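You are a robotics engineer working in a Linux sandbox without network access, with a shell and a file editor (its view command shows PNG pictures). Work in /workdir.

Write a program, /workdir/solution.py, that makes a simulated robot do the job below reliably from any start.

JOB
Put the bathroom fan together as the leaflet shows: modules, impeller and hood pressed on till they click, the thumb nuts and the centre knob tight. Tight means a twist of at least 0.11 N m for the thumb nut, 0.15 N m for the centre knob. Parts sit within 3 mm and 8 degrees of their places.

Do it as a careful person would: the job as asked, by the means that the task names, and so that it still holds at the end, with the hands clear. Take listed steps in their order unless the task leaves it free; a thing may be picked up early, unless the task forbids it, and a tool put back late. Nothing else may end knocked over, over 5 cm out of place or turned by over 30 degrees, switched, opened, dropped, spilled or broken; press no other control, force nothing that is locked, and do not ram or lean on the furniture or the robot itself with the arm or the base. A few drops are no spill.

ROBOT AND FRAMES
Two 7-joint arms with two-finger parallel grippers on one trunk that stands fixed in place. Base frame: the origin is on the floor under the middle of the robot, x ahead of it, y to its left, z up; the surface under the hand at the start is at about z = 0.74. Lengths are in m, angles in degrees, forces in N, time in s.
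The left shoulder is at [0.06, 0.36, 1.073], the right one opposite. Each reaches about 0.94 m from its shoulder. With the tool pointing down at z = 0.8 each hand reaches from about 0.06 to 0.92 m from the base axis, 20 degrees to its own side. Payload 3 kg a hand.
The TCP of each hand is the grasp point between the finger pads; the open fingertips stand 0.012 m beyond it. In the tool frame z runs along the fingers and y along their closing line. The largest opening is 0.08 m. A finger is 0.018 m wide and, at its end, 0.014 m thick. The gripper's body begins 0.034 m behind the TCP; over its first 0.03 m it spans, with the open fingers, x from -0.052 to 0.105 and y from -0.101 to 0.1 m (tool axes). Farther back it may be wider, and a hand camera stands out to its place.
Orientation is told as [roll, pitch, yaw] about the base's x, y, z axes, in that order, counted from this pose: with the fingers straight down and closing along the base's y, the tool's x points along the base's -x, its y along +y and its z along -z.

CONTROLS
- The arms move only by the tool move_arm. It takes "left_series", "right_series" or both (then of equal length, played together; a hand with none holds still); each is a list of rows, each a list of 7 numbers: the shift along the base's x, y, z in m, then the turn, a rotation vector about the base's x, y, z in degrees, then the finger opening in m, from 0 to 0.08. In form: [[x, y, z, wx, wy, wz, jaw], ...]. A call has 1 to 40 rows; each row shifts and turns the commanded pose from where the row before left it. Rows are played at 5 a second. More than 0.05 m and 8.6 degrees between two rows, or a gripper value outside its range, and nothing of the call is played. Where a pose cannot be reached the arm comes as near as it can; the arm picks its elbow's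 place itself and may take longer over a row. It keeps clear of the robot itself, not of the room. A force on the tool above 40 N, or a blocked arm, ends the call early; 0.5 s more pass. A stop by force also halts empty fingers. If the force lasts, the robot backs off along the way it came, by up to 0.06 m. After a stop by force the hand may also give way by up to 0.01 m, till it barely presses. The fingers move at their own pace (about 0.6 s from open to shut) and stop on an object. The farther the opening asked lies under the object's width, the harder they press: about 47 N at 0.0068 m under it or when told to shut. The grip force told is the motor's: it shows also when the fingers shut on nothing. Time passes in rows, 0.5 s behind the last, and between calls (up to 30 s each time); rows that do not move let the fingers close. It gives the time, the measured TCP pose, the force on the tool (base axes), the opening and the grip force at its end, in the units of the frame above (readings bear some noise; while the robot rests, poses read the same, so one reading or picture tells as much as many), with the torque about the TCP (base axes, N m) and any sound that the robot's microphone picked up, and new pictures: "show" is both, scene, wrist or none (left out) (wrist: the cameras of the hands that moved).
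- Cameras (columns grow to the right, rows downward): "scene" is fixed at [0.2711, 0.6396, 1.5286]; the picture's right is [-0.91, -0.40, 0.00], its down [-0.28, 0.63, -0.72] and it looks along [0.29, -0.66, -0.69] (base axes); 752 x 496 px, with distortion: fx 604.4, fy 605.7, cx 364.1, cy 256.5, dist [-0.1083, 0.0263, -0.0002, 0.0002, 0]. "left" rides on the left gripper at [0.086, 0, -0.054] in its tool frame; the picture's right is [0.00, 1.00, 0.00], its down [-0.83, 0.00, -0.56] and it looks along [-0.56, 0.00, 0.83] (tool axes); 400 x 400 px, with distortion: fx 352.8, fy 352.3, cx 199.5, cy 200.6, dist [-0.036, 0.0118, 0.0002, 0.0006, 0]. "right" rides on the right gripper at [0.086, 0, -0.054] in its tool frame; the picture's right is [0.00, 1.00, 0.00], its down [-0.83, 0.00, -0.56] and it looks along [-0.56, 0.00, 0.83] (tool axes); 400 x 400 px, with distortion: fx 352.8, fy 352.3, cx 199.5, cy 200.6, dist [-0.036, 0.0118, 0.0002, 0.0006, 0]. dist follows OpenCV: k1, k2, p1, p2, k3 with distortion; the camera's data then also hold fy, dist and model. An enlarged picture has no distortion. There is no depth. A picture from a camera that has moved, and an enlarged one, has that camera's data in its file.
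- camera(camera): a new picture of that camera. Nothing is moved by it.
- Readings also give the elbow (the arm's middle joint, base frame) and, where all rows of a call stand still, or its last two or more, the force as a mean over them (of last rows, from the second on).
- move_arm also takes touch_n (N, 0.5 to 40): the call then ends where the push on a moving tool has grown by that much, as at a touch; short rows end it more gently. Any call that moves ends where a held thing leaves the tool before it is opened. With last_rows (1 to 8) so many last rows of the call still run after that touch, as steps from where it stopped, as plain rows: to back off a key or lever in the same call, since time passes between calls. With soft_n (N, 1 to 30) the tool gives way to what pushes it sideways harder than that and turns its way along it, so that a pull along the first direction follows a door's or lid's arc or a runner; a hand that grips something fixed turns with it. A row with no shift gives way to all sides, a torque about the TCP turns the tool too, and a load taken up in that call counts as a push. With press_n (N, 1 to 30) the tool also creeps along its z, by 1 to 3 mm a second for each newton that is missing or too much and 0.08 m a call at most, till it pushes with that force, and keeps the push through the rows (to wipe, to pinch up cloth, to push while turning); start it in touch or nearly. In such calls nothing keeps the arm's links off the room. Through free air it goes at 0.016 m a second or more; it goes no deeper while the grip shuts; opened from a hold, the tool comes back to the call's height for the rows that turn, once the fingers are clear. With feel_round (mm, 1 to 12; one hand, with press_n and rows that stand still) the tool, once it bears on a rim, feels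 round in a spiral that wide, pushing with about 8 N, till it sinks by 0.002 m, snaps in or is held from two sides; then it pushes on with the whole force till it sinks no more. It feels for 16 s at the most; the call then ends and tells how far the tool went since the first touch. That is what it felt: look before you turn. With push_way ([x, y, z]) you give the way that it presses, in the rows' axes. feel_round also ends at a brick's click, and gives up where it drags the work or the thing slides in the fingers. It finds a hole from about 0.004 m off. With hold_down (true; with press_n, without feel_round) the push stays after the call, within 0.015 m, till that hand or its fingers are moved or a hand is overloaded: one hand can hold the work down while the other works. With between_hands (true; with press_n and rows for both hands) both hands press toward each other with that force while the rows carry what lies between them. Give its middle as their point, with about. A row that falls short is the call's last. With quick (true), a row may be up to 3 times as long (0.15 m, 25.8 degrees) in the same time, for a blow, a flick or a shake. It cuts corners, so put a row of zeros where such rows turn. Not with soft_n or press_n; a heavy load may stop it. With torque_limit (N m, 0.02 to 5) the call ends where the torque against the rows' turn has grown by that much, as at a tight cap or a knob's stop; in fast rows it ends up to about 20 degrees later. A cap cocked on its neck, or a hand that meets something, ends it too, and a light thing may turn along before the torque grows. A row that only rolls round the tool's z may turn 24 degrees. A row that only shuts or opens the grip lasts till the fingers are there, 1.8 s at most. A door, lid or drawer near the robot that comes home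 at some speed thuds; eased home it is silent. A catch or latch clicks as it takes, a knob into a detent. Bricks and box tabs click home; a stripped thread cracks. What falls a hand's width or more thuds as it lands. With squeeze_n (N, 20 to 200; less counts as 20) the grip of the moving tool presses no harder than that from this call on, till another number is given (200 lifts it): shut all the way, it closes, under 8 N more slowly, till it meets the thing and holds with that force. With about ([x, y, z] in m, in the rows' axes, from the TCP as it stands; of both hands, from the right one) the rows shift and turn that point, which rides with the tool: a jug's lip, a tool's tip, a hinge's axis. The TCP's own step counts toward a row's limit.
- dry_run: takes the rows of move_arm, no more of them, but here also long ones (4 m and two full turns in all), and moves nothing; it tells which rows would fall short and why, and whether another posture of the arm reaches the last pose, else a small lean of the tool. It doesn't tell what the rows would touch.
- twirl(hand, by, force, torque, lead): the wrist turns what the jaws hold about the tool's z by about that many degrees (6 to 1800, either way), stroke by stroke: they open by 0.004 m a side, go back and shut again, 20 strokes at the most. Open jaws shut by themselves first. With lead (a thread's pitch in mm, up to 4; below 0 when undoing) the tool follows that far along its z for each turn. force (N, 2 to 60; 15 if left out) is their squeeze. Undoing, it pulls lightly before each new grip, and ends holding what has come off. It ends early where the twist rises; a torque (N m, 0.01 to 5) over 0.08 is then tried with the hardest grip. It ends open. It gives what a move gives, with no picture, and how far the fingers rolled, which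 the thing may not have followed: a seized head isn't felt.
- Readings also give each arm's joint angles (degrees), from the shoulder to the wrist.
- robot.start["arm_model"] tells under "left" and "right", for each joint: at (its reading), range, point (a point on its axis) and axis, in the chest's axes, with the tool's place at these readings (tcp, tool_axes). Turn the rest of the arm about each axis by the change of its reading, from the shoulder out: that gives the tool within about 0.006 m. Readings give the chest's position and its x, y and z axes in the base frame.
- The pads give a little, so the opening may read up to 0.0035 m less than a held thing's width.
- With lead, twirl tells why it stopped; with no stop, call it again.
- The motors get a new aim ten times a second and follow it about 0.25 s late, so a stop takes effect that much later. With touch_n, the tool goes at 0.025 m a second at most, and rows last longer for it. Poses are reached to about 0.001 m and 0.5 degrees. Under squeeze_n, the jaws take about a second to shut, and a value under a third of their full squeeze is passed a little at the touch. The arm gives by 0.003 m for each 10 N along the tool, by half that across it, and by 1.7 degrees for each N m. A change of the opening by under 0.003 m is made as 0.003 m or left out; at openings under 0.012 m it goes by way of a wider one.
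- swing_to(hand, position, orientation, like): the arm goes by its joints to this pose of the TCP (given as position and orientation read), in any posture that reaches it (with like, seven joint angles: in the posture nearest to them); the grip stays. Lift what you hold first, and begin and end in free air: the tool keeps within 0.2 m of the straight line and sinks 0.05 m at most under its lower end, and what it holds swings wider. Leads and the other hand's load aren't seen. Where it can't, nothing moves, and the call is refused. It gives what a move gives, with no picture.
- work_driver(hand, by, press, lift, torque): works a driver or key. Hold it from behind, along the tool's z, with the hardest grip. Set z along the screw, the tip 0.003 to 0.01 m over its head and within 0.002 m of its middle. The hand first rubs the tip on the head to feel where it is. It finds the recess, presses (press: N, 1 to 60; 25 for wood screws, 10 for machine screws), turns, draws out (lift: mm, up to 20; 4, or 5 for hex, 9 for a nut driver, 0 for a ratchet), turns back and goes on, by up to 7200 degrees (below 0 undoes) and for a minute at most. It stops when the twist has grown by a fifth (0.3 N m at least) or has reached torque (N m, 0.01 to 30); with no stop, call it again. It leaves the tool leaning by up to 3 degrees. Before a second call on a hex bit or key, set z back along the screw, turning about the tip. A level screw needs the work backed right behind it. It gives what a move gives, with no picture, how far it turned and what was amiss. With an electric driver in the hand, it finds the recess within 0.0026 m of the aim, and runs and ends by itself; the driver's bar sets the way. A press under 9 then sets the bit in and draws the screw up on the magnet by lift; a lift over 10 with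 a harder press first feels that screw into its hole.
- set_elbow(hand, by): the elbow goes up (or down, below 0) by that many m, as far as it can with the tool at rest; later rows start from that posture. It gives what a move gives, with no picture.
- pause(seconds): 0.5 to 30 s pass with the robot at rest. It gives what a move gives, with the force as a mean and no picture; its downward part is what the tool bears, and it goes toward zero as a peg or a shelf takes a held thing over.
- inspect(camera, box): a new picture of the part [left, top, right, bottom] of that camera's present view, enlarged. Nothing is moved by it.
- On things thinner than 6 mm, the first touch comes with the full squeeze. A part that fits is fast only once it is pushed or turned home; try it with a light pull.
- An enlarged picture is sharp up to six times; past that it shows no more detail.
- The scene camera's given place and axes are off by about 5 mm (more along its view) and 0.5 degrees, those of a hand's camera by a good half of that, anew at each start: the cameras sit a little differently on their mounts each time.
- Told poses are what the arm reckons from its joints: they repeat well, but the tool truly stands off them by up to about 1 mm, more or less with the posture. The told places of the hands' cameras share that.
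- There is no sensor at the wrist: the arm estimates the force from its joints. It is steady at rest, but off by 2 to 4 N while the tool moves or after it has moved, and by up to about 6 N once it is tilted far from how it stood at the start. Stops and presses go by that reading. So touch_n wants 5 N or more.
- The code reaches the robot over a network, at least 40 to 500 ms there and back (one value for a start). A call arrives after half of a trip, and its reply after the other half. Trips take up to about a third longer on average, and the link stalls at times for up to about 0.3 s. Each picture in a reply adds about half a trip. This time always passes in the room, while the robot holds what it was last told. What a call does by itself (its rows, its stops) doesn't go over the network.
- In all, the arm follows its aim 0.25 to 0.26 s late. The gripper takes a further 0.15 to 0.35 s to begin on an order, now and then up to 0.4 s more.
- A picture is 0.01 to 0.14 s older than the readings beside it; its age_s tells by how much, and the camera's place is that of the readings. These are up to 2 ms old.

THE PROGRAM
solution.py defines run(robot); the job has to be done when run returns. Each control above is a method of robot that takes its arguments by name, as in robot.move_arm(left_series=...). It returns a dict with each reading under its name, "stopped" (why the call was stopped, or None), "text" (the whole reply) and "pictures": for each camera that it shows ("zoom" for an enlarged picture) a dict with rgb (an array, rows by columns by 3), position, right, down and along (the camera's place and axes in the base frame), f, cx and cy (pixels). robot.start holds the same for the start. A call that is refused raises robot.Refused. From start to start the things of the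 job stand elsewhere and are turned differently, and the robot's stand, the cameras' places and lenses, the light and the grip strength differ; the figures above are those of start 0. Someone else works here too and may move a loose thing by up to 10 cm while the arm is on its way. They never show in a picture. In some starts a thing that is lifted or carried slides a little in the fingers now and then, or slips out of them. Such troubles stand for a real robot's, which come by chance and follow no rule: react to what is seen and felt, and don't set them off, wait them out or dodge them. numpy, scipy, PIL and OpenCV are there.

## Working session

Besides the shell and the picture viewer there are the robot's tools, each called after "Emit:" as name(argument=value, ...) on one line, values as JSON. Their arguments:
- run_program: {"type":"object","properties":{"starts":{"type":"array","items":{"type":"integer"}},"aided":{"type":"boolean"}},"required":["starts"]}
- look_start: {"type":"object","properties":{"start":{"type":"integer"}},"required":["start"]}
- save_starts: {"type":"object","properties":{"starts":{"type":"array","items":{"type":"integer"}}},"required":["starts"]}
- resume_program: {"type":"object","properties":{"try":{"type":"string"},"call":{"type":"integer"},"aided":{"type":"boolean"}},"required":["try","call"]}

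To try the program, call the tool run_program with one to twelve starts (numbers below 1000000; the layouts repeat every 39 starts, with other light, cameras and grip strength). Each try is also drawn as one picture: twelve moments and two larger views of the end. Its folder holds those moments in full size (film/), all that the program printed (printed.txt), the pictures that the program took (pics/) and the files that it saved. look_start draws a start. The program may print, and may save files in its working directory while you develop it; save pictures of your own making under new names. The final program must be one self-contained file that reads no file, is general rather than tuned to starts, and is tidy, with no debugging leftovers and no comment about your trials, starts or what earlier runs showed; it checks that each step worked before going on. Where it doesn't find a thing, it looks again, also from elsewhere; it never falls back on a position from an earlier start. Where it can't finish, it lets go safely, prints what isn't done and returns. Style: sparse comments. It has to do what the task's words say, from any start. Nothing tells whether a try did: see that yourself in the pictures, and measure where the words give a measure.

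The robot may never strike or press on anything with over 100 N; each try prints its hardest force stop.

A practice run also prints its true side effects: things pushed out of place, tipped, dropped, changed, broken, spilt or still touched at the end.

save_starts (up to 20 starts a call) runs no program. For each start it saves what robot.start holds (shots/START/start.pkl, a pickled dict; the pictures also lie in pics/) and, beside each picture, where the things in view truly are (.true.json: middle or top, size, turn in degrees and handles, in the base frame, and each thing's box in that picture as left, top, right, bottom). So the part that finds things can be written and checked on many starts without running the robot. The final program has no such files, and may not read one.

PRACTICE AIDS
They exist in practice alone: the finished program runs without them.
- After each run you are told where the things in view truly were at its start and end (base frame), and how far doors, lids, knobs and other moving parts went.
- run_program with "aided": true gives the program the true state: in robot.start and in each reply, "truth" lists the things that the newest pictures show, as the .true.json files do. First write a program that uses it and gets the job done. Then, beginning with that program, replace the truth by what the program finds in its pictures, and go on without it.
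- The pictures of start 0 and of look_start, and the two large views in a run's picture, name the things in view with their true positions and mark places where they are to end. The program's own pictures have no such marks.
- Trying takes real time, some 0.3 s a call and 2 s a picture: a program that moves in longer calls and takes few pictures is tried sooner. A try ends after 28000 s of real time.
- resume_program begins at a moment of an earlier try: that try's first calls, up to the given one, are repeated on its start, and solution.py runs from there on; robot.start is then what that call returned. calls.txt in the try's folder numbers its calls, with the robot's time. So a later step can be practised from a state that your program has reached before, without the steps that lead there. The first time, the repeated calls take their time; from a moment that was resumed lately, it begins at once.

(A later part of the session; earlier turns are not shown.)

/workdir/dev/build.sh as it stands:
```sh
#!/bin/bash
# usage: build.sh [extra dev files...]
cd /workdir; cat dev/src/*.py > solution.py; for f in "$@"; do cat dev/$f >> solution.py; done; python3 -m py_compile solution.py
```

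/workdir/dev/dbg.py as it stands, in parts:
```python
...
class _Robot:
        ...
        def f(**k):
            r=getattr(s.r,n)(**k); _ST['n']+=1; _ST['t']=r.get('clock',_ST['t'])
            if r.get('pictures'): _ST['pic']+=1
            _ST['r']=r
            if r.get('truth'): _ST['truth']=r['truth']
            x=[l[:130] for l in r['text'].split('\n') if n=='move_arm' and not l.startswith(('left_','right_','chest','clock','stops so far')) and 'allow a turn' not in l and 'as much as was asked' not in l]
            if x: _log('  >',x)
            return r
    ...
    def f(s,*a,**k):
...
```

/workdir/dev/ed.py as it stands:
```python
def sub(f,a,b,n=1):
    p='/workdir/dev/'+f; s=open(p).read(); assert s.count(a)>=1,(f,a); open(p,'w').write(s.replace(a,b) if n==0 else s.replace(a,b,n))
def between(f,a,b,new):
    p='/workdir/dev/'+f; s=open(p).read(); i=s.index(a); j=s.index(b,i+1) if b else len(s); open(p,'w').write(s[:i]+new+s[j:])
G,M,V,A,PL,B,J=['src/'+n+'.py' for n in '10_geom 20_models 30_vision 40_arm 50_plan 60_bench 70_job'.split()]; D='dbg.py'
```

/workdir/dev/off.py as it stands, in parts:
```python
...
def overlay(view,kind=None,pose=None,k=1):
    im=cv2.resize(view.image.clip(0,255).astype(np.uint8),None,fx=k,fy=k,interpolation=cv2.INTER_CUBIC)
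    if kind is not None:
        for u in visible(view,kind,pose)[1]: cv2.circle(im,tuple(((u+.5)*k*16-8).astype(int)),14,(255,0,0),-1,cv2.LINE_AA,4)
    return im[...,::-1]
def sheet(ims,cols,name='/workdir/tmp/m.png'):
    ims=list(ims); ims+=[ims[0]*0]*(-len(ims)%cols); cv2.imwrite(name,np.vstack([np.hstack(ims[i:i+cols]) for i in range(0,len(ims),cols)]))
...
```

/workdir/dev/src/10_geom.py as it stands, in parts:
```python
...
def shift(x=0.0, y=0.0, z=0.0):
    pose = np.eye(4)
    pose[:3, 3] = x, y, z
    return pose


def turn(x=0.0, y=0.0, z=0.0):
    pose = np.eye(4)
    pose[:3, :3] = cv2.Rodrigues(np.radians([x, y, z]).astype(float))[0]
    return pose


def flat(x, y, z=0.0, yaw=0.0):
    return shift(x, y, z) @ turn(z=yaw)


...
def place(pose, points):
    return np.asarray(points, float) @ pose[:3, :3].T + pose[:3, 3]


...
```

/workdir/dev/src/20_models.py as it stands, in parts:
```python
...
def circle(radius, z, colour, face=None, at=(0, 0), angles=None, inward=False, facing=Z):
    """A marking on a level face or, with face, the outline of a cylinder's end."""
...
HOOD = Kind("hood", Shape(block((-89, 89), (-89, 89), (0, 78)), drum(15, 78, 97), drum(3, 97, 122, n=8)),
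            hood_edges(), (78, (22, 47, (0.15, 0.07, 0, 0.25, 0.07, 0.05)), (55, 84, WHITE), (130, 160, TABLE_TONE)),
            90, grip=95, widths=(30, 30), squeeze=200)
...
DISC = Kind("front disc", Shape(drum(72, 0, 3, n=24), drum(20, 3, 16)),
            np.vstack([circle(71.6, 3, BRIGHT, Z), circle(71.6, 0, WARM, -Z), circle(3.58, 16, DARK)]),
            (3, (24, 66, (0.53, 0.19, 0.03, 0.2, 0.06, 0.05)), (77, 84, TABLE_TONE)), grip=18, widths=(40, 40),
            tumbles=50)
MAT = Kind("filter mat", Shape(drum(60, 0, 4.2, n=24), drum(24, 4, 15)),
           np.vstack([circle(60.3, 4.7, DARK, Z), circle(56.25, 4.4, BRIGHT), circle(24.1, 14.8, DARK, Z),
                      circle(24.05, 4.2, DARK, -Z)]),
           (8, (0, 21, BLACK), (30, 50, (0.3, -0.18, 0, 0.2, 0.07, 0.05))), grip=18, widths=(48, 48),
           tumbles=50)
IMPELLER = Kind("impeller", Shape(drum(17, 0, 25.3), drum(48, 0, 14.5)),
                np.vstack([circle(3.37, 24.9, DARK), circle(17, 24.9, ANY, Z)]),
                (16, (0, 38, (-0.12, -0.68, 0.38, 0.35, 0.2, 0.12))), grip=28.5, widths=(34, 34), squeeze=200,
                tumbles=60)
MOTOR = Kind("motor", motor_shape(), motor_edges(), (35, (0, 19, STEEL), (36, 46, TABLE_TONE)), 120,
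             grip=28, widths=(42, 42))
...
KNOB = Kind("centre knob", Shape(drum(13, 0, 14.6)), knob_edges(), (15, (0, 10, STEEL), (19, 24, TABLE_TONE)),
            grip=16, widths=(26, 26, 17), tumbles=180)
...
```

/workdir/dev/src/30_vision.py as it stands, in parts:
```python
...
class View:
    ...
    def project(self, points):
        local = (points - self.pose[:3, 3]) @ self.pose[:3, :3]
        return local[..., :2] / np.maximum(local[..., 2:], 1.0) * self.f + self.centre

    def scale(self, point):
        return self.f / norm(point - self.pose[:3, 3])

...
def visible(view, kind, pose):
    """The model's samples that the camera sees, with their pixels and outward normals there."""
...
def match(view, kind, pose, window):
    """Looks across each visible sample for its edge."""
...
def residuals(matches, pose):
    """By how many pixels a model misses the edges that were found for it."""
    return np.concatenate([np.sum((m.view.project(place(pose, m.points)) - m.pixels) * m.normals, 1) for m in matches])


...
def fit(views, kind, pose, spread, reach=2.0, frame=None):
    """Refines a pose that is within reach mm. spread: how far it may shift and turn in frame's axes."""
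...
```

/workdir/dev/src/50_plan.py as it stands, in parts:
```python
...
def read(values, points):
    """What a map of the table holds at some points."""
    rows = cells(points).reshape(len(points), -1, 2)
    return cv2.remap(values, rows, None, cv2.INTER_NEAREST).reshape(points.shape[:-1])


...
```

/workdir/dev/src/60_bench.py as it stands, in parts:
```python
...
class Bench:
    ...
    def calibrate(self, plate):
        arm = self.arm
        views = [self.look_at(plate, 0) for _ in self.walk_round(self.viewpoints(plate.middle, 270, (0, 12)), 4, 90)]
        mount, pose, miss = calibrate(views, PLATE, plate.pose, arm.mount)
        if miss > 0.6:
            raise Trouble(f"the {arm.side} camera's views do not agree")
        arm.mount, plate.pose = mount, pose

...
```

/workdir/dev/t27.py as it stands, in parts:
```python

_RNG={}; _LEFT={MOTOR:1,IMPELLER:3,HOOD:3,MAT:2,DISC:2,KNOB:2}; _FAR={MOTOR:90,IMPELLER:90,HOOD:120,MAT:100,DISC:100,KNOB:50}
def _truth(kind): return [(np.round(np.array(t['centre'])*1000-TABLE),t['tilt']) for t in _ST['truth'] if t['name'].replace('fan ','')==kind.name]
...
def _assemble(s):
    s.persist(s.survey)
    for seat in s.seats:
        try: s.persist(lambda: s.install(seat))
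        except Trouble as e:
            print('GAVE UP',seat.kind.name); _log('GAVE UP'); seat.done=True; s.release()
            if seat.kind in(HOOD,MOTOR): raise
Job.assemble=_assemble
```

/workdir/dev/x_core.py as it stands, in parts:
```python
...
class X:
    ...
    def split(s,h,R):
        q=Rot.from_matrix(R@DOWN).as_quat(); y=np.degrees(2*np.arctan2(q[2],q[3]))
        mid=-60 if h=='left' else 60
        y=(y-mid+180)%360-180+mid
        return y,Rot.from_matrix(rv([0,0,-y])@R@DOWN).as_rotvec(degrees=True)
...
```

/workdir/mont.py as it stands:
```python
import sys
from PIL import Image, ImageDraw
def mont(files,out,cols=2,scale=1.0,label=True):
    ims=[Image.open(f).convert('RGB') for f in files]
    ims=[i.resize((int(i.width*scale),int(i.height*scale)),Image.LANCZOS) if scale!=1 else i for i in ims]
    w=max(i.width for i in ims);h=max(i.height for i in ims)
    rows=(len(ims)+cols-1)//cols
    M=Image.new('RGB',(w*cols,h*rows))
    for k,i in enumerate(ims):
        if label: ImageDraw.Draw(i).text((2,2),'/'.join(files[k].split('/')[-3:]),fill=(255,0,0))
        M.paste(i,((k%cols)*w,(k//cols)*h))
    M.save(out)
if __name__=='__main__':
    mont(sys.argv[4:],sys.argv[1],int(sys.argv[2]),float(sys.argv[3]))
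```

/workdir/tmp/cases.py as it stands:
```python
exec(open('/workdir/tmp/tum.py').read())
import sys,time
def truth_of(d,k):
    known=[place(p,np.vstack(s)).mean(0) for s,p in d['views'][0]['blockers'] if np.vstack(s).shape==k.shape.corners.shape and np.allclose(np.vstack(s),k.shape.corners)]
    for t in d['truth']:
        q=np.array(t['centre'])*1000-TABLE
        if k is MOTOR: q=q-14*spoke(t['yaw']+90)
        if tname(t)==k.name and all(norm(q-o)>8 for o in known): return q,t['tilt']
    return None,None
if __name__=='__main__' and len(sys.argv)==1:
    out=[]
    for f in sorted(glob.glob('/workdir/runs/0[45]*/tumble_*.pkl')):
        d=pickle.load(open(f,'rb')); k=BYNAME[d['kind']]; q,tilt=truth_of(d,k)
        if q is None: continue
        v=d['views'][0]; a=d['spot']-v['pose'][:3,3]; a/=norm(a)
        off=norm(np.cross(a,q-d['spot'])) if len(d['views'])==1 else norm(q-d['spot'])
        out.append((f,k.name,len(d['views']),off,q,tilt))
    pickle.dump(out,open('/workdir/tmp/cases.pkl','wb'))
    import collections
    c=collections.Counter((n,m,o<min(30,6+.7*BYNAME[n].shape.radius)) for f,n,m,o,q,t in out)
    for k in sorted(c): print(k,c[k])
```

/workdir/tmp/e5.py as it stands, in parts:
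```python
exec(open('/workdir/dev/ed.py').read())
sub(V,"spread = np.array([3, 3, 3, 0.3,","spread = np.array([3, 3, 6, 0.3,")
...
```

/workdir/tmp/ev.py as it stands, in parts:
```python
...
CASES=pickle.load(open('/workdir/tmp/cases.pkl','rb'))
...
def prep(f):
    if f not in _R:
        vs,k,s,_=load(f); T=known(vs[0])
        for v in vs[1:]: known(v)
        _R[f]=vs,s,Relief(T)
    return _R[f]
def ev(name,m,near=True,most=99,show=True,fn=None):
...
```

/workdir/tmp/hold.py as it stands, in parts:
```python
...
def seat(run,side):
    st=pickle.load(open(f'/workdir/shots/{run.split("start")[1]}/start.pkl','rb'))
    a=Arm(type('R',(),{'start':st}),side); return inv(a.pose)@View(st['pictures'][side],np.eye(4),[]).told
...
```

View /workdir/tmp/m.png

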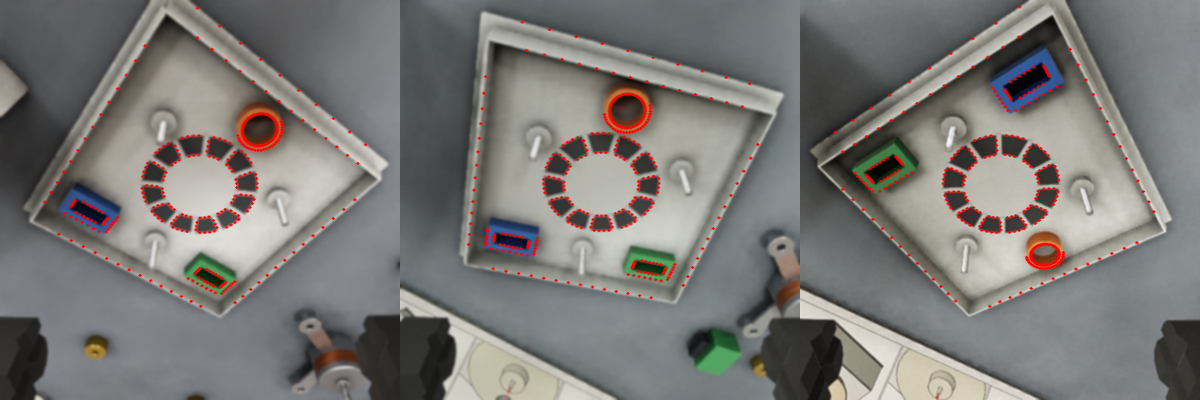

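```bash
cd /workdir; python3 - <<'E'
exec(open('/workdir/dev/ed.py').read())
sub(B,"if miss > 0.6:","if miss > 0.9:")
sub('t27.py',"_LEFT={MOTOR:1,IMPELLER:3,HOOD:3,MAT:2,DISC:2,KNOB:2}","_LEFT={MOTOR:2,IMPELLER:2,HOOD:0,MAT:1,DISC:1,KNOB:2}")
sub('t27.py',"if seat.kind in(HOOD,MOTOR): raise","if seat.kind in(HOOD,MOTOR,IMPELLER): raise")
E
dev/build.sh dbg.py t27.py
```

```text
(no output)
```

Emit:
run_program(starts=[171,172,174,175,177,178], aided=true)

```text
start 171: the program ran to its end; ended at 1403 s after 803 calls; force stops 0; side effects: none; picture: runs/052_start171/film.png
truly, at the start (base frame, m): fan back plate middle [0.527, -0.113, 0.758], turned 93.0 degrees; rubber bush middle [0.649, 0.365, 0.745], turned 50.0 degrees; rubber bush middle [0.473, 0.166, 0.745], turned -132.0 degrees; rubber bush middle [0.429, 0.109, 0.745], turned 176.0 degrees; fan motor middle [0.576, 0.166, 0.769], turned -38.0 degrees; capacitor middle [0.689, 0.248, 0.757], turned 34.0 degrees; filter mat middle [0.746, -0.582, 0.748], turned 78.0 degrees; front disc middle [0.46, -0.416, 0.748], turned -93.0 degrees; thumb nut middle [0.599, 0.056, 0.746], turned -22.0 degrees; thumb nut middle [0.814, 0.177, 0.746], turned 161.0 degrees; thumb nut middle [0.698, 0.034, 0.746], turned 170.0 degrees; impeller middle [0.466, 0.321, 0.753], turned -93.0 degrees; timer module middle [0.772, 0.25, 0.751], turned -150.0 degrees; humidity module middle [0.702, -0.066, 0.751], turned 179.0 degrees; fan hood middle [0.672, -0.325, 0.801], turned -95.0 degrees; centre knob middle [0.644, -0.454, 0.749], turned 100.0 degrees
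truly, at the end (base frame, m): fan back plate middle [0.49, -0.069, 0.758], turned 93.0 degrees; fan motor middle [0.496, -0.056, 0.777], turned -27.0 degrees; capacitor middle [0.55, -0.066, 0.761], turned 36.0 degrees; filter mat middle [0.49, -0.07, 0.83], turned 125.0 degrees; front disc middle [0.49, -0.069, 0.848], turned -54.0 degrees; thumb nut middle [0.52, -0.116, 0.774], turned -29.0 degrees; thumb nut middle [0.515, -0.021, 0.774], turned 119.0 degrees; thumb nut middle [0.435, -0.072, 0.774], turned -172.0 degrees; timer module middle [0.436, -0.125, 0.764], turned -87.0 degrees; humidity module middle [0.43, -0.019, 0.764], turned -86.0 degrees; fan hood middle [0.49, -0.069, 0.805], turned -87.0 degrees; centre knob middle [0.659, -0.06, 0.753], turned 97.0 degrees
the left hand was stopped: the held thing left the tool
the left hand was stopped: the held thing left the tool
the left hand was stopped: the held thing left the tool
the left hand was stopped: the held thing left the tool
the right hand was stopped: the held thing left the tool
the right hand was stopped: the held thing left the tool
the right hand was stopped: the held thing left the tool
the right hand was stopped: stopped in row 19 (right hand): the held thing left the tool; the commanded pose is now the measured one
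unseen centre knob
unseen centre knob
GAVE UP centre knob
the fan is together

start 172: the program ran to its end; ended at 893 s after 525 calls; force stops 0; side effects: none; picture: runs/052_start172/film.png
truly, at the start (base frame, m): fan back plate middle [0.671, -0.103, 0.758], turned -98.0 degrees; rubber bush middle [0.536, -0.04, 0.745], turned 178.0 degrees; rubber bush middle [0.566, 0.201, 0.745], turned -74.0 degrees; rubber bush middle [0.783, 0.295, 0.745], turned -130.0 degrees; fan motor middle [0.731, 0.112, 0.769], turned 50.0 degrees; capacitor middle [0.524, -0.099, 0.757], turned 19.0 degrees; filter mat middle [0.835, -0.503, 0.748], turned 168.0 degrees; front disc middle [0.536, -0.345, 0.748], turned 6.0 degrees; thumb nut middle [0.553, 0.085, 0.746], turned -71.0 degrees; thumb nut middle [0.789, 0.402, 0.746], turned -132.0 degrees; thumb nut middle [0.815, -0.062, 0.746], turned -96.0 degrees; impeller middle [0.7, 0.262, 0.753], turned -97.0 degrees; timer module middle [0.614, 0.375, 0.751], turned -41.0 degrees; humidity module middle [0.576, 0.268, 0.751], turned 92.0 degrees; fan hood middle [0.73, -0.317, 0.801], turned -93.0 degrees; centre knob middle [0.567, -0.486, 0.749], turned -62.0 degrees
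truly, at the end (base frame, m): fan back plate middle [0.642, -0.057, 0.758], turned -98.0 degrees; rubber bush middle [0.608, -0.101, 0.755], turned -128.0 degrees; rubber bush middle [0.696, -0.065, 0.755], turned -53.0 degrees; rubber bush middle [0.621, -0.005, 0.755], turned -167.0 degrees; fan motor middle [0.636, -0.044, 0.777], turned 22.0 degrees; capacitor middle [0.581, -0.049, 0.761], turned 10.0 degrees; filter mat middle [0.835, -0.503, 0.748], turned 168.0 degrees; front disc middle [0.536, -0.345, 0.748], turned 6.0 degrees; thumb nut middle [0.696, -0.064, 0.774], turned -76.0 degrees; thumb nut middle [0.621, -0.006, 0.774], turned 137.0 degrees; thumb nut middle [0.608, -0.1, 0.774], turned -59.0 degrees; impeller middle [0.654, -0.022, 0.791], turned -76.0 degrees; timer module middle [0.706, -0.012, 0.763], turned -98.0 degrees; humidity module middle [0.691, -0.117, 0.763], turned 82.0 degrees; fan hood middle [0.73, -0.317, 0.801], turned -93.0 degrees; centre knob middle [0.567, -0.486, 0.749], turned -62.0 degrees
the left hand was stopped: the held thing left the tool
the left hand was stopped: the held thing left the tool
the left hand was stopped: stopped in row 9 (left hand): the held thing left the tool; the commanded pose is now the measured one
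the left hand was stopped: the held thing left the tool
unseen impeller
unseen impeller
GAVE UP impeller
giving up
not done: hood, filter mat, front disc, centre knob

start 174: the program ran to its end; ended at 762 s after 451 calls; force stops 0; side effects: none; picture: runs/052_start174/film.png
truly, at the start (base frame, m): fan back plate middle [0.673, 0.032, 0.758], turned -103.0 degrees; rubber bush middle [0.494, 0.337, 0.745], turned -97.0 degrees; rubber bush middle [0.463, 0.282, 0.745], turned 127.0 degrees; rubber bush middle [0.519, 0.406, 0.745], turned -46.0 degrees; fan motor middle [0.709, 0.25, 0.769], turned -90.0 degrees; capacitor middle [0.604, 0.474, 0.757], turned -150.0 degrees; filter mat middle [0.639, -0.487, 0.748], turned 12.0 degrees; front disc middle [0.614, -0.184, 0.748], turned -100.0 degrees; thumb nut middle [0.822, 0.267, 0.746], turned 64.0 degrees; thumb nut middle [0.828, 0.186, 0.746], turned -91.0 degrees; thumb nut middle [0.821, 0.051, 0.746], turned 99.0 degrees; impeller middle [0.773, 0.375, 0.753], turned 5.0 degrees; timer module middle [0.558, 0.273, 0.751], turned -149.0 degrees; humidity module middle [0.657, 0.394, 0.751], turned -21.0 degrees; fan hood middle [0.823, -0.205, 0.801], turned 164.0 degrees; centre knob middle [0.507, -0.32, 0.749], turned 175.0 degrees
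truly, at the end (base frame, m): fan back plate middle [0.67, 0.042, 0.758], turned -103.0 degrees; rubber bush middle [0.724, 0.03, 0.755], turned -97.0 degrees; rubber bush middle [0.654, 0.095, 0.755], turned 114.0 degrees; rubber bush middle [0.632, 0.002, 0.755], turned -76.0 degrees; fan motor middle [0.683, 0.039, 0.777], turned -104.0 degrees; capacitor middle [0.611, 0.057, 0.761], turned -164.0 degrees; filter mat middle [0.639, -0.487, 0.748], turned 12.0 degrees; front disc middle [0.614, -0.184, 0.748], turned -100.0 degrees; thumb nut middle [0.723, 0.03, 0.774], turned 32.0 degrees; thumb nut middle [0.654, 0.095, 0.774], turned -132.0 degrees; thumb nut middle [0.632, 0.002, 0.774], turned 24.0 degrees; impeller middle [0.711, 0.253, 0.753], turned 21.0 degrees; timer module middle [0.737, 0.081, 0.763], turned -104.0 degrees; humidity module middle [0.713, -0.022, 0.763], turned -103.0 degrees; fan hood middle [0.823, -0.205, 0.801], turned 164.0 degrees; centre knob middle [0.507, -0.32, 0.749], turned 175.0 degrees
the left hand was stopped: the held thing left the tool
the left hand was stopped: the held thing left the tool
the left hand was stopped: the held thing left the tool
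the left hand was stopped: stopped in row 3 (left hand): the force on the tool changed by as much as was asked; the commanded pose now lies on the row's line, as far along as the tool got
the left hand was stopped: stopped in row 3 (left hand): the force on the tool changed by as much as was asked; the commanded pose now lies on the row's line, as far along as the tool got
the left hand was stopped: stopped in row 3 (left hand): the force on the tool changed by as much as was asked; the commanded pose now lies on the row's line, as far along as the tool got
the left hand was stopped: stopped in row 3 (left hand): the force on the tool changed by as much as was asked; the commanded pose now lies on the row's line, as far along as the tool got
the left hand was stopped: stopped in row 3 (left hand): the force on the tool changed by as much as was asked; the commanded pose now lies on the row's line, as far along as the tool got
the left hand was stopped: stopped in row 3 (left hand): the force on the tool changed by as much as was asked; the commanded pose now lies on the row's line, as far along as the tool got
the left hand was stopped: stopped in row 3 (left hand): the force on the tool changed by as much as was asked; the commanded pose now lies on the row's line, as far along as the tool got
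GAVE UP impeller
giving up
not done: hood, filter mat, front disc, centre knob

start 175: the program ran to its end; ended at 1554 s after 826 calls; force stops 0; side effects: none; picture: runs/052_start175/film.png
truly, at the start (base frame, m): fan back plate middle [0.747, -0.052, 0.758], turned 3.0 degrees; rubber bush middle [0.536, 0.22, 0.745], turned 157.0 degrees; rubber bush middle [0.828, 0.331, 0.745], turned -117.0 degrees; rubber bush middle [0.605, -0.115, 0.745], turned -156.0 degrees; fan motor middle [0.817, 0.16, 0.769], turned 15.0 degrees; capacitor middle [0.555, 0.062, 0.757], turned 145.0 degrees; filter mat middle [0.67, -0.537, 0.748], turned 97.0 degrees; front disc middle [0.551, -0.246, 0.748], turned -91.0 degrees; thumb nut middle [0.577, 0.4, 0.746], turned 126.0 degrees; thumb nut middle [0.607, 0.093, 0.746], turned 63.0 degrees; thumb nut middle [0.506, -0.01, 0.746], turned -116.0 degrees; impeller middle [0.659, 0.452, 0.753], turned -174.0 degrees; timer module middle [0.653, 0.208, 0.751], turned -132.0 degrees; humidity module middle [0.591, 0.3, 0.751], turned 156.0 degrees; fan hood middle [0.733, -0.273, 0.801], turned -93.0 degrees; centre knob middle [0.642, -0.406, 0.749], turned 70.0 degrees
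truly, at the end (base frame, m): fan back plate middle [0.692, -0.019, 0.758], turned 3.0 degrees; rubber bush middle [0.688, 0.036, 0.755], turned 142.0 degrees; rubber bush middle [0.741, -0.044, 0.755], turned -97.0 degrees; fan motor middle [0.69, -0.005, 0.777], turned 3.0 degrees; capacitor middle [0.695, -0.08, 0.761], turned 133.0 degrees; front disc middle [0.692, -0.018, 0.848], turned -84.0 degrees; thumb nut middle [0.646, -0.049, 0.774], turned 56.0 degrees; thumb nut middle [0.689, 0.036, 0.774], turned -98.0 degrees; timer module middle [0.636, 0.036, 0.763], turned -176.0 degrees; humidity module middle [0.742, 0.041, 0.763], turned 4.0 degrees; fan hood middle [0.692, -0.019, 0.805], turned -87.0 degrees; centre knob middle [0.713, -0.208, 0.753], turned -153.0 degrees
the left hand was stopped: the held thing left the tool
the left hand was stopped: the held thing left the tool
the left hand was stopped: the held thing left the tool
the left hand was stopped: the held thing left the tool
the right hand was stopped: the held thing left the tool
the right hand was stopped: the held thing left the tool
the right hand was stopped: the held thing left the tool
the right hand was stopped: the held thing left the tool
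unseen centre knob
unseen centre knob
GAVE UP centre knob
the fan is together

start 177: the program ran to its end; ended at 388 s after 216 calls; force stops 0; side effects: none; picture: runs/052_start177/film.png
truly, at the start (base frame, m): fan back plate middle [0.62, 0.082, 0.758], turned -77.0 degrees; rubber bush middle [0.757, 0.174, 0.745], turned 149.0 degrees; rubber bush middle [0.464, 0.418, 0.745], turned -113.0 degrees; rubber bush middle [0.695, 0.318, 0.745], turned 92.0 degrees; fan motor middle [0.509, 0.291, 0.769], turned -110.0 degrees; capacitor middle [0.459, 0.166, 0.757], turned 76.0 degrees; filter mat middle [0.701, -0.461, 0.748], turned -177.0 degrees; front disc middle [0.496, -0.18, 0.748], turned -91.0 degrees; thumb nut middle [0.647, 0.254, 0.746], turned 94.0 degrees; thumb nut middle [0.458, 0.102, 0.746], turned 151.0 degrees; thumb nut middle [0.754, 0.253, 0.746], turned 176.0 degrees; impeller middle [0.69, 0.501, 0.753], turned 15.0 degrees; timer module middle [0.551, 0.411, 0.751], turned -111.0 degrees; humidity module middle [0.811, 0.318, 0.751], turned 174.0 degrees; fan hood middle [0.694, -0.169, 0.801], turned -74.0 degrees; centre knob middle [0.468, -0.321, 0.749], turned 8.0 degrees
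truly, at the end (base frame, m): fan back plate middle [0.62, 0.082, 0.758], turned -77.0 degrees; rubber bush middle [0.582, 0.122, 0.755], turned 142.0 degrees; rubber bush middle [0.673, 0.094, 0.755], turned -115.0 degrees; rubber bush middle [0.604, 0.029, 0.755], turned 77.0 degrees; fan motor middle [0.617, 0.101, 0.775], turned -70.0 degrees; capacitor middle [0.459, 0.166, 0.757], turned 76.0 degrees; filter mat middle [0.701, -0.461, 0.748], turned -177.0 degrees; front disc middle [0.496, -0.18, 0.748], turned -91.0 degrees; thumb nut middle [0.647, 0.254, 0.746], turned 94.0 degrees; thumb nut middle [0.458, 0.102, 0.746], turned 151.0 degrees; thumb nut middle [0.754, 0.253, 0.746], turned 176.0 degrees; impeller middle [0.69, 0.501, 0.753], turned 15.0 degrees; timer module middle [0.551, 0.411, 0.751], turned -111.0 degrees; humidity module middle [0.811, 0.318, 0.751], turned 174.0 degrees; fan hood middle [0.694, -0.169, 0.801], turned -74.0 degrees
the left hand was stopped: the held thing left the tool
unseen motor
unseen motor
GAVE UP motor
giving up
not done: thumb nut, thumb nut, thumb nut, humidity module, timer module, capacitor, impeller, hood, filter mat, front disc, centre knob

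start 178: the program ran to its end; ended at 1287 s after 671 calls; force stops 0; side effects: none; picture: runs/052_start178/film.png
truly, at the start (base frame, m): fan back plate middle [0.702, -0.106, 0.758], turned -88.0 degrees; rubber bush middle [0.603, 0.02, 0.745], turned -55.0 degrees; rubber bush middle [0.568, -0.084, 0.745], turned -112.0 degrees; rubber bush middle [0.682, 0.22, 0.745], turned 117.0 degrees; fan motor middle [0.778, 0.073, 0.769], turned 97.0 degrees; capacitor middle [0.548, -0.167, 0.757], turned 33.0 degrees; filter mat middle [0.749, -0.501, 0.748], turned 2.0 degrees; front disc middle [0.563, -0.295, 0.748], turned -88.0 degrees; thumb nut middle [0.554, 0.129, 0.746], turned 162.0 degrees; thumb nut middle [0.733, 0.168, 0.746], turned 75.0 degrees; thumb nut middle [0.558, 0.074, 0.746], turned -117.0 degrees; impeller middle [0.508, 0.353, 0.753], turned -19.0 degrees; timer module middle [0.755, 0.265, 0.751], turned -132.0 degrees; humidity module middle [0.663, 0.082, 0.751], turned 9.0 degrees; fan hood middle [0.748, -0.315, 0.801], turned -87.0 degrees; centre knob middle [0.596, -0.428, 0.749], turned -142.0 degrees
truly, at the end (base frame, m): fan back plate middle [0.562, -0.103, 0.758], turned -87.0 degrees; rubber bush middle [0.532, -0.057, 0.755], turned -48.0 degrees; rubber bush middle [0.617, -0.1, 0.755], turned 130.0 degrees; fan motor middle [0.555, -0.091, 0.777], turned 33.0 degrees; capacitor middle [0.501, -0.105, 0.761], turned 47.0 degrees; filter mat middle [0.749, -0.501, 0.748], turned 2.0 degrees; front disc middle [0.563, -0.295, 0.748], turned -88.0 degrees; thumb nut middle [0.532, -0.057, 0.774], turned 123.0 degrees; thumb nut middle [0.617, -0.1, 0.774], turned 91.0 degrees; thumb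 nut middle [0.537, -0.152, 0.774], turned -149.0 degrees; impeller middle [0.586, -0.047, 0.79], turned -31.0 degrees; timer module middle [0.616, -0.047, 0.763], turned 92.0 degrees; humidity module middle [0.621, -0.153, 0.763], turned 93.0 degrees; fan hood middle [0.748, -0.315, 0.801], turned -87.0 degrees; centre knob middle [0.596, -0.428, 0.749], turned -142.0 degrees
the left hand was stopped: the held thing left the tool
the right hand was stopped: the held thing left the tool
the left hand was stopped: stopped in row 10 (left hand): the held thing left the tool; the commanded pose is now the measured one
the left hand was stopped: the held thing left the tool
the left hand was stopped: the held thing left the tool
unseen impeller
unseen impeller
GAVE UP impeller
giving up
not done: hood, filter mat, front disc, centre knob
```

```bash
cd /workdir; cat > tmp/f.sh <<'E'
#!/bin/bash
# f.sh run from to
grep -E "TEST DROP|leads [0-9]|MISS|UNSEEN|tumble 3|GAVE|take_hold [a-zF]|put_down|!! (take|ferry|see|put)" runs/$1/log.txt | awk -v a=$2 -v b=$3 '{n=substr($2,2)+0; if(n>=a&&n<=b){$1="";print}}' | sed -E 's/array|[0-9]+s$|centre |  +//g' | cut -c1-125
E
chmod +x tmp/f.sh; for x in "171 690" "175 700" "177 100"; do set -- $x; echo "== $1"; tmp/f.sh 052_start$1 $2 9999 | grep -E -v "take_hold (rubber|front|filter)"; done; for s in 171 172 174 175 178; do echo "== $s"; tmp/f.sh 052_start$s 0 9999 | grep -A3 impeller | grep -v -E "^--|hood|GAVE" | head -19; done
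```

```text
== 171
 #690 tumble 3 knob [330.1 63.9 5.4] 0.18/120 [325.3 76.4 7.2] y-132 l60 err[-174.2 159.8 -120.1] tilt38 
 #696 tumble 3 knob [ 340.2 -100.1 16.1] 0.12/169 [348.8 -82.2 11.1] y0 l114 err[-146.2 -9.9 -122.9] tilt38 
 #702 tumble 3 knob [ 414.9 -153.2 93.2] 0.16/168 [ 411.2 -147.7 91.6] y-88 l60 err[-90.1 -69. -35.8] tilt38 
 #704 leads 15 TRUE [(([495., -79., 131.]), 38)]
 #725 tumble 3 knob [494.9 -77.1 129.7] 0.64/213 [492.6 -73. 123.7] y23 l36 err[-0.2 2.2 -1.4] tilt38 
 #725 take_hold knob r[493.8 -75.1 141.3] y120 t20 cost 24
 #729 put_down r[675.9 -74.1 15.6] y45 t16
 #730 !! put_down the right hand was stopped: stopped in row 19 (right hand): the held thing left the tool; the commanded pos
 #730 !! ferry the right hand was stopped: stopped in row 19 (right hand): the held thing left the tool; the commanded pose i
 #734 leads 12 TRUE [(([659., -60., 13.]), 90)]
 #752 tumble 3 knob [ 575.7 -142.9 87.1] 0.22/176 [ 584.1 -134.9 76.6] y89 l89 err[-67.6 -75.1 63.8] tilt90 
 #754 leads 14 TRUE [(([659., -60., 13.]), 90)]
 #774 tumble 3 knob [578.9 6.2 4.8] 0.43/77 [583.3 10.6 11.6] y-87 l63 err[-82.2 70.3 2. ] tilt90 
 #780 tumble 3 knob [ 570.9 -154.9 20.8] 0.33/122 [ 570.2 -164.9 19.4] y-173 l67 err[-89.3 -98.2 9.2] tilt90 
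 #786 tumble 3 knob [656. -63.6 20.8] 0.49/314 [651.4 -59.7 13.2] y95 l91 err[-0.4 1. 0. ] tilt90 
 #786 MISS knob [(([659., -60., 13.]), 90)]
 #792 tumble 3 knob [663. -64. 16.] 0.53/320 [651.4 -59.8 12.8] y97 l92 err[-0.3 1.1 -0.4] tilt90 
 #792 UNSEEN
 #792 !! seek unseen knob
 #794 MISS knob [(([659., -60., 13.]), 90)]
 #800 tumble 3 knob [663. -64. 16.] 0.54/314 [651.7 -59.5 12.4] y95 l91 err[-0. 1. -0.8] tilt90 
 #800 UNSEEN
 #800 GAVE UP
== 175
 #709 tumble 3 knob [ 689.4 -200.8 9.4] 0.75/219 [ 690.4 -200.1 -0.1] y0 l1 err[ 0.4 -0.2 -1.8] tilt0 
 #709 take_hold knob r[ 690.4 -200.2 16. ] y70 t0 cost 0
 #714 TEST DROP knob 12 d 0 [691.8 -19.1 145.8] y-42 l0 seat [692.5 -19. 116.5]
 #719 leads 15 TRUE [(([725., -61., 112.]), 180)]
 #740 tumble 3 knob [722.7 -65.2 118.9] 0.73/369 [725.5 -60.6 120.9] y-179 l177 err[0.6 0.8 1.6] tilt180 
 #740 take_hold knob r[725.7 -59.8 122.1] y73 t33 cost 76
 #744 put_down r[ 723.8 -207.2 16.9] y-62 t39
 #752 leads 14 TRUE [(([ 713., -208., 13.]), 90)]
 #772 tumble 3 knob [870.5 -77.9 10. ] 0.36/169 [896.1 -66.1 16.4] y-92 l140 err[178.4 141.9 -2.2] tilt90 
 #778 tumble 3 knob [825.5 -17.5 7.5] 0.00/73 [811.3 -27. 11.2] y78 l105 err[105.2 179.5 -3.7] tilt90 
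 #784 tumble 3 knob [813.3 -33.8 7.1] 0.38/72 [786.4 -44.4 7.3] y92 l109 err[ 80.3 164.1 -8.1] tilt90 
 #786 leads 15 TRUE [(([ 713., -208., 13.]), 90)]
 #808 tumble 3 knob [706.7 201.1 4.1] 0.00/176 [693.9 196.7 11.7] y21 l45 err[-17.2 399.9 3.9] tilt90 
 #808 MISS knob [(([ 713., -208., 13.]), 90)]
 #815 tumble 3 knob [ 717. -212. 16.] 0.37/178 [ 713.5 -205.9 10.6] y29 l73 err[ 3.4 -4.2 -0.3] tilt90 
 #815 UNSEEN
 #815 !! seek unseen knob
 #815 !! ferry unseen knob
 #817 MISS knob [(([ 713., -208., 13.]), 90)]
 #823 tumble 3 knob [ 717. -212. 16.] 0.31/173 [ 713.5 -205.9 11.3] y26 l75 err[ 3.4 -4.3 0.2] tilt90 
 #823 UNSEEN
 #823 GAVE UP
== 177
 #106 tumble 3 rubber bush [436.7 489.2 4.2] 1.00/172 [436. 489.7 0.1] y3 l1 err[ 0.1 -0.3 0.1] tilt0 
 #106 take_hold False
 #156 take_hold motor l[496.5 296.8 28. ] y-80 t0 cost 1
 #161 TEST DROP motor 7 d 82 [605. 105.3 50.8] y39 l0 seat [619. 81.9 9. ]
 #166 leads 13 TRUE [(([617., 101., 35.]), 29)]
 #181 leads 16 TRUE [(([617., 101., 35.]), 29)]
 #197 MISS motor [(([617., 101., 35.]), 29)]
 #203 tumble 3 motor [621. 97. 38.] 0.44/612 [595. 101. 12.1] y57 l23 err[ 0.7 -1.6 3.5] tilt29 
 #203 UNSEEN
 #203 !! seek unseen motor
 #205 MISS motor [(([617., 101., 35.]), 29)]
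 #211 tumble 3 motor [621. 97. 38.] 0.42/612 [595.1 101.1 12. ] y57 l24 err[ 0.9 -1.6 3.3] tilt29 
 #211 UNSEEN
 #211 GAVE UP
== 171
 #439 take_hold impeller l[466.5 322.3 28.5] y-50 t0 cost 1
 #444 TEST DROP impeller 16 d 0 [489.9 -68.9 87. ] y-42 l0 seat [490.2 -68.3 48. ]
 #449 leads 10 TRUE [(([489., -69., 62.]), 0)]
 #465 tumble 3 impeller [490.1 -76.9 76.4] 0.86/222 [489.9 -69.3 49.2] y170 l1 err[ 1.1 -0. -0.2] tilt0 
 #465 take_hold impeller l[490.1 -69. 77.7] y-80 t0 cost 12
 #469 put_down l[459.8 139.9 29.1] y-74 t1
 #478 take_hold impeller l[459.8 141.5 28.5] y-80 t0 cost 1
 #483 TEST DROP impeller 7 d 62 [488.9 -56.4 80.1] y139 l0 seat [490.5 -68.4 48. ]
 #488 leads 10 TRUE [(([474., 41., 25.]), 16)]
 #504 tumble 3 impeller [479.5 33.8 9.6] 0.93/223 [474.5 38.3 12.5] y151 l16 err[ 0.4 0.7 -0.3] tilt16 
 #504 take_hold impeller l[474.3 46.3 41.3] y-89 t6 cost 8
 #508 put_down l[450. 140.1 30. ] y-75 t10
 #517 take_hold impeller l[449.7 140.9 28.5] y-80 t0 cost 1
 #559 take_hold filter mat r[ 748.3 -580.4 18. ] y30 t0 cost 13
 #564 TEST DROP filter mat 22 d 13 [489.3 -68.2 145.7] y47 l0 seat [490.3 -68.6 82. ]
== 172
 #440 take_hold impeller l[699.8 263. 28.5] y-60 t0 cost 3
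 #445 TEST DROP impeller 13 d 0 [641.8 -55.3 87. ] y-8 l0 seat [641.3 -56.1 48. ]
 #450 leads 8 TRUE [(([654., -22., 51.]), 75)]
 #465 tumble 3 impeller [ 461.4 -384.6 12.2] 0.36/124 [ 442.2 -400.1 24.6] y123 l63 err[-201.7 -373.1 -20.6] tilt75 
 #471 tumble 3 impeller [621.4 39.9 10.5] 0.36/118 [618.4 7.6 16.2] y-156 l68 err[-40.1 40.4 -30. ] tilt75 
 #477 tumble 3 impeller [680.8 31.4 11.8] 0.40/162 [707.4 -1.1 9.8] y158 l25 err[ 55.6 25.8 -29.7] tilt75 
 #479 leads 9 TRUE [(([654., -22., 51.]), 75)]
 #494 tumble 3 impeller [ 678.4 -280.4 86.9] 0.71/17 [ 709.8 -250.2 63.9] y14 l66 err[ 58.2 -239.5 18.1] tilt75 
 #500 tumble 3 impeller [635.8 -28.1 10.6] 0.45/222 [661.5 -5.3 32.9] y61 l13 err[ 8.1 14. -5.7] tilt75 
 #506 tumble 3 impeller [666.3 26.6 12.1] 0.37/216 [647.4 14. 26.2] y-2 l67 err[ -7.1 24.4 -20. ] tilt75 
 #506 MISS impeller [(([654., -22., 51.]), 75)]
 #512 tumble 3 impeller [658. -26. 54.] 0.37/171 [620.1 -50.1 47.4] y143 l60 err[-27.5 -19.2 2.7] tilt75 
 #512 UNSEEN
 #512 !! seek unseen impeller
 #514 MISS impeller [(([654., -22., 51.]), 75)]
 #520 tumble 3 impeller [658. -26. 54.] 0.35/172 [633.4 -32.9 57.8] y-97 l48 err[-29.9 -9.5 15.3] tilt75 
 #520 UNSEEN
== 174
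 #365 take_hold impeller l[773.8 375.7 28.5] y-50 t0 cost 0
 #370 TEST DROP impeller 13 d 27 [668.4 44.9 86.5] y-13 l0 seat [669.4 45.1 48. ]
 #375 leads 11 TRUE [(([709., 150., 16.]), 170)]
 #392 tumble 3 impeller [719.8 151.3 20.4] 0.89/222 [709. 149.8 2.6] y153 l9 err[ 0.3 1.8 -0.9] tilt170 
 #392 take_hold impeller l[709.8 154.4 31.4] y-100 t4 cost 7
 #395 !! take_hold the left hand was stopped: stopped in row 3 (left hand): the force on the tool changed by as much as was a
 #395 !! ferry the left hand was stopped: stopped in row 3 (left hand): the force on the tool changed by as much as was asked
 #397 take_hold impeller l[710. 154.1 31.4] y80 t4 cost 10
 #400 !! take_hold the left hand was stopped: stopped in row 3 (left hand): the force on the tool changed by as much as was a
 #400 !! ferry the left hand was stopped: stopped in row 3 (left hand): the force on the tool changed by as much as was asked
 #402 take_hold impeller l[708.9 153.7 33. ] y-100 t29 cost 32
 #406 put_down l[710.1 249.8 36.8] y-60 t20
 #415 take_hold impeller l[708.3 255.2 28.5] y-60 t0 cost 0
 #418 !! take_hold the left hand was stopped: stopped in row 3 (left hand): the force on the tool changed by as much as was a
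 #422 take_hold impeller l[708.2 255.3 28.5] y-60 t0 cost 0
 #425 !! take_hold the left hand was stopped: stopped in row 3 (left hand): the force on the tool changed by as much as was a
 #429 take_hold impeller l[707.9 255.4 28.5] y-90 t0 cost 1
 #432 !! take_hold the left hand was stopped: stopped in row 3 (left hand): the force on the tool changed by as much as was a
 #436 take_hold impeller l[708.7 255. 28.5] y-30 t0 cost 1
== 175
 #431 take_hold impeller l[660.2 452.7 28.5] y-40 t0 cost 4
 #436 TEST DROP impeller 16 d 68 [690.3 -4.8 80. ] y-26 l0 seat [691.5 -18.5 48. ]
 #441 leads 10 TRUE [(([697., 89., 25.]), 18)]
 #457 tumble 3 impeller [705.4 81.6 10.6] 0.97/223 [698.1 85.3 13.2] y-169 l18 err[0.7 0.2 0.2] tilt18 
 #457 take_hold impeller l[697.2 94.5 41.6] y-84 t8 cost 37
 #461 put_down l[550.1 179.7 30.2] y-75 t10
 #470 take_hold impeller l[550. 179.9 28.5] y-70 t0 cost 0
 #475 TEST DROP impeller 10 d 13 [691.1 -17.9 87. ] y-161 l0 seat [691.7 -18.4 48. ]
 #480 leads 8 TRUE [(([658., 8., 52.]), 33)]
 #494 tumble 3 impeller [658.2 5.3 48.3] 0.80/223 [664. 11.9 41.8] y-90 l33 err[-0.1 0.8 0.5] tilt33 
 #494 take_hold impeller l[649.4 4.5 67.5] y-153 t18 cost 48
 #498 put_down l[549.9 180.2 30.2] y-75 t15
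 #507 take_hold impeller l[551.1 180. 28.5] y-70 t0 cost 0
 #549 take_hold filter mat r[ 672.4 -535.3 19.9] y30 t15 cost 10
 #554 TEST DROP filter mat 21 d 0 [691.9 -17.9 146. ] y48 l0 seat [692.3 -18.5 82. ]
== 178
 #547 take_hold impeller l[508. 353.4 28.5] y-50 t0 cost 5
 #552 TEST DROP impeller 18 d 0 [ 561.5 -101.9 87. ] y-28 l0 seat [ 562.4 -101.4 48. ]
 #557 leads 10 TRUE [(([ 562., -103., 62.]), 0)]
 #573 tumble 3 impeller [ 564.6 -109.4 76.4] 0.88/222 [ 562.8 -101.9 48.9] y-162 l0 err[ 0.8 1. -0.5] tilt0 
 #573 take_hold impeller l[ 562.8 -102. 77.4] y-90 t0 cost 15
 #577 put_down l[549.9 110.6 28.1] y-76 t0
 #586 take_hold impeller l[550.3 110.2 28.5] y-70 t0 cost 4
 #591 TEST DROP impeller 8 d 37 [ 562.1 -101.6 86.6] y-28 l0 seat [ 562.4 -101.5 48. ]
 #596 leads 9 TRUE [(([586., -47., 50.]), 99)]
 #611 tumble 3 impeller [604.4 -7. 13.1] 0.44/108 [588.3 0.1 38.1] y-11 l68 err[ 0.6 35.5 -7.1] tilt99 
 #617 tumble 3 impeller [392.2 19. 18.8] 0.33/173 [405. 16. 3.1] y87 l51 err[-171.2 63. -38.9] tilt99 
 #623 tumble 3 impeller [609. -80.1 45.7] 0.36/118 [595. -62.8 39.6] y-11 l67 err[ 6.9 -27.3 -5.5] tilt99 
 #625 leads 9 TRUE [(([586., -47., 50.]), 99)]
 #640 tumble 3 impeller [381.2 -28.3 12.6] 0.23/99 [393.5 -16.5 9. ] y78 l73 err[-180.6 28.3 -37.2] tilt99 
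 #646 tumble 3 impeller [522.7 -9.4 14.3] 0.43/172 [512.7 10.5 20. ] y4 l53 err[-72.8 47.4 -22.5] tilt99 
 #652 tumble 3 impeller [599.2 -8. 12.1] 0.40/114 [586.4 -3.9 30.8] y-13 l67 err[ -1.7 31.6 -14.2] tilt99 
 #652 MISS impeller [(([586., -47., 50.]), 99)]
 #658 tumble 3 impeller [590. -51. 53.] 0.58/110 [593.2 -65.3 33.6] y-5 l60 err[ 6.8 -29.2 -10. ] tilt99 
 #658 UNSEEN
```

```bash
cd /workdir; python3 - <<'E'
import glob,re,collections
N=0
for f in sorted(glob.glob('runs/0[345]*/log.txt')):
    r=f.split('/')[1]
    if r[:3] not in ('032','037','042','047','051','052'): continue
    N+=1; kind=None; out=[]
    for l in open(f):
        if m:=re.search(r'take_hold ([a-z ]+) [lr]\[',l): kind=m[1].split()[-1]
        if m:=re.search(r'take_hold True',l): t0=float(l.split()[0])
        if (m:=re.search(r'> .*row (\d+).*left the tool',l)): out.append(f"{kind}:{m[1]}({float(l.split()[0])-t0:.1f}s)")
    if out: print(r,' '.join(out))
print(N)
E
python3 mont.py tmp/m.png 1 0.7 runs/052_start171/x_0792_tumble3_knob.jpg runs/052_start175/x_0815_tumble3_knob.jpg runs/052_start177/x_0203_tumble3_motor.jpg runs/052_start178/x_0658_tumble3_impeller.jpg
```

```text
037_start0 bush:8(2.4s) bush:19(4.7s)
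042_start55 bush:5(1.6s)
042_start66 module:21(5.1s) mat:10(2.9s)
042_start69 nut:5(1.9s)
042_start73 nut:8(2.5s)
042_start77 disc:7(2.3s)
047_start130 nut:7(2.0s) nut:9(2.5s)
047_start139 motor:5(1.5s) mat:9(3.0s) disc:5(1.4s)
047_start147 disc:5(1.8s)
047_start151 mat:5(2.0s)
051_start129 hood:5(51.0s)
052_start171 knob:19(4.4s)
052_start172 nut:9(2.4s)
052_start178 nut:10(2.9s)
60
```

View /workdir/tmp/m.png

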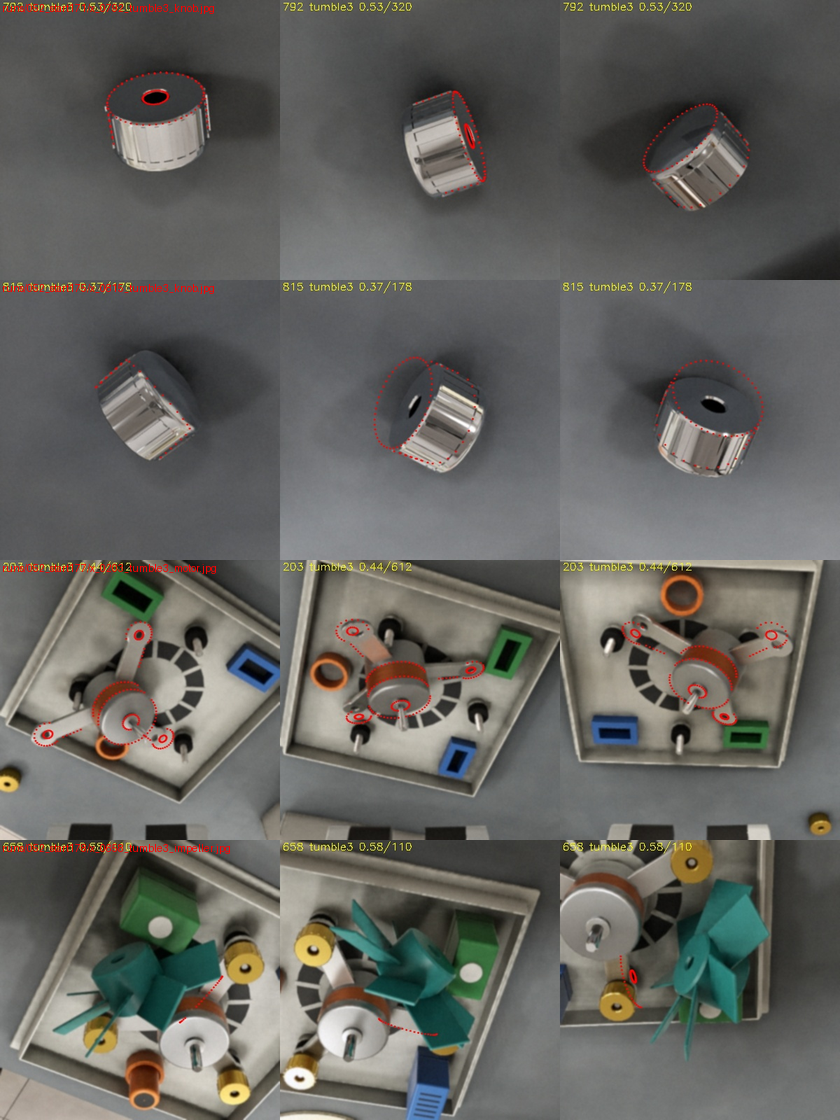

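```bash
cd /workdir; python3 tmp/cases.py | grep -E "knob|motor|impeller"; cat > tmp/a.py <<'E'
exec(open('/workdir/tmp/ev.py').read())
def marks(v,k,P,z=3):
    im=overlay(v,None,None,z).copy(); m=match(v,k,P,.4*v.scale(P[:3,3])); r=residuals([m],P)
    for u in visible(v,k,P)[1]: cv2.circle(im,tuple(((u+.5)*z).astype(int)),2,(0,0,255),-1)
    for u in v.project(place(P,m.points))[abs(r)<.25*v.scale(P[:3,3])]: cv2.circle(im,tuple(((u+.5)*z).astype(int)),2,(0,255,0),-1)
    c=(v.project(place(P,Z*8))*z).astype(int); return np.pad(im,((300,300),(300,300),(0,0)))[c[1]+300-230:c[1]+300+230,c[0]+300-230:c[0]+300+230]
if __name__=='x':
  ims=[]
  for f in ('052_start171/tumble_792','052_start175/tumble_815'):
    vs,s,rel=prep(f'/workdir/runs/{f}.pkl'); q=[c for c in CASES if f in c[0]][0][4]
    fs=[fit(vs,KNOB,flat(*q,a)@turn(x=90)@shift(z=-8.5),(1,1,1,3,3,8),2) for a in range(0,360,10)]; r=max(fs,key=lambda f:f.support*f.seen); print(r.support,r.seen,fmt(r.pose))
    ims+=[marks(v,KNOB,r.pose) for v in vs]
  sheet(ims,3)
E
python3 tmp/a.py
```

```text
('centre knob', 1, np.False_) 701
('centre knob', 1, np.True_) 106
('centre knob', 3, np.False_) 26
('centre knob', 3, np.True_) 75
('impeller', 1, np.False_) 147
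('impeller', 1, np.True_) 41
('impeller', 3, np.False_) 19
('impeller', 3, np.True_) 19
('motor', 1, np.False_) 331
('motor', 1, np.True_) 49
('motor', 3, np.False_) 1
('motor', 3, np.True_) 22
0.5127388535031847 314 [651.33 -59.72  13.15] yaw 94.43 lean 89.82
0.5063694267515924 314 [ 717.67 -215.06   12.82] yaw -153.62 lean 90.18
```

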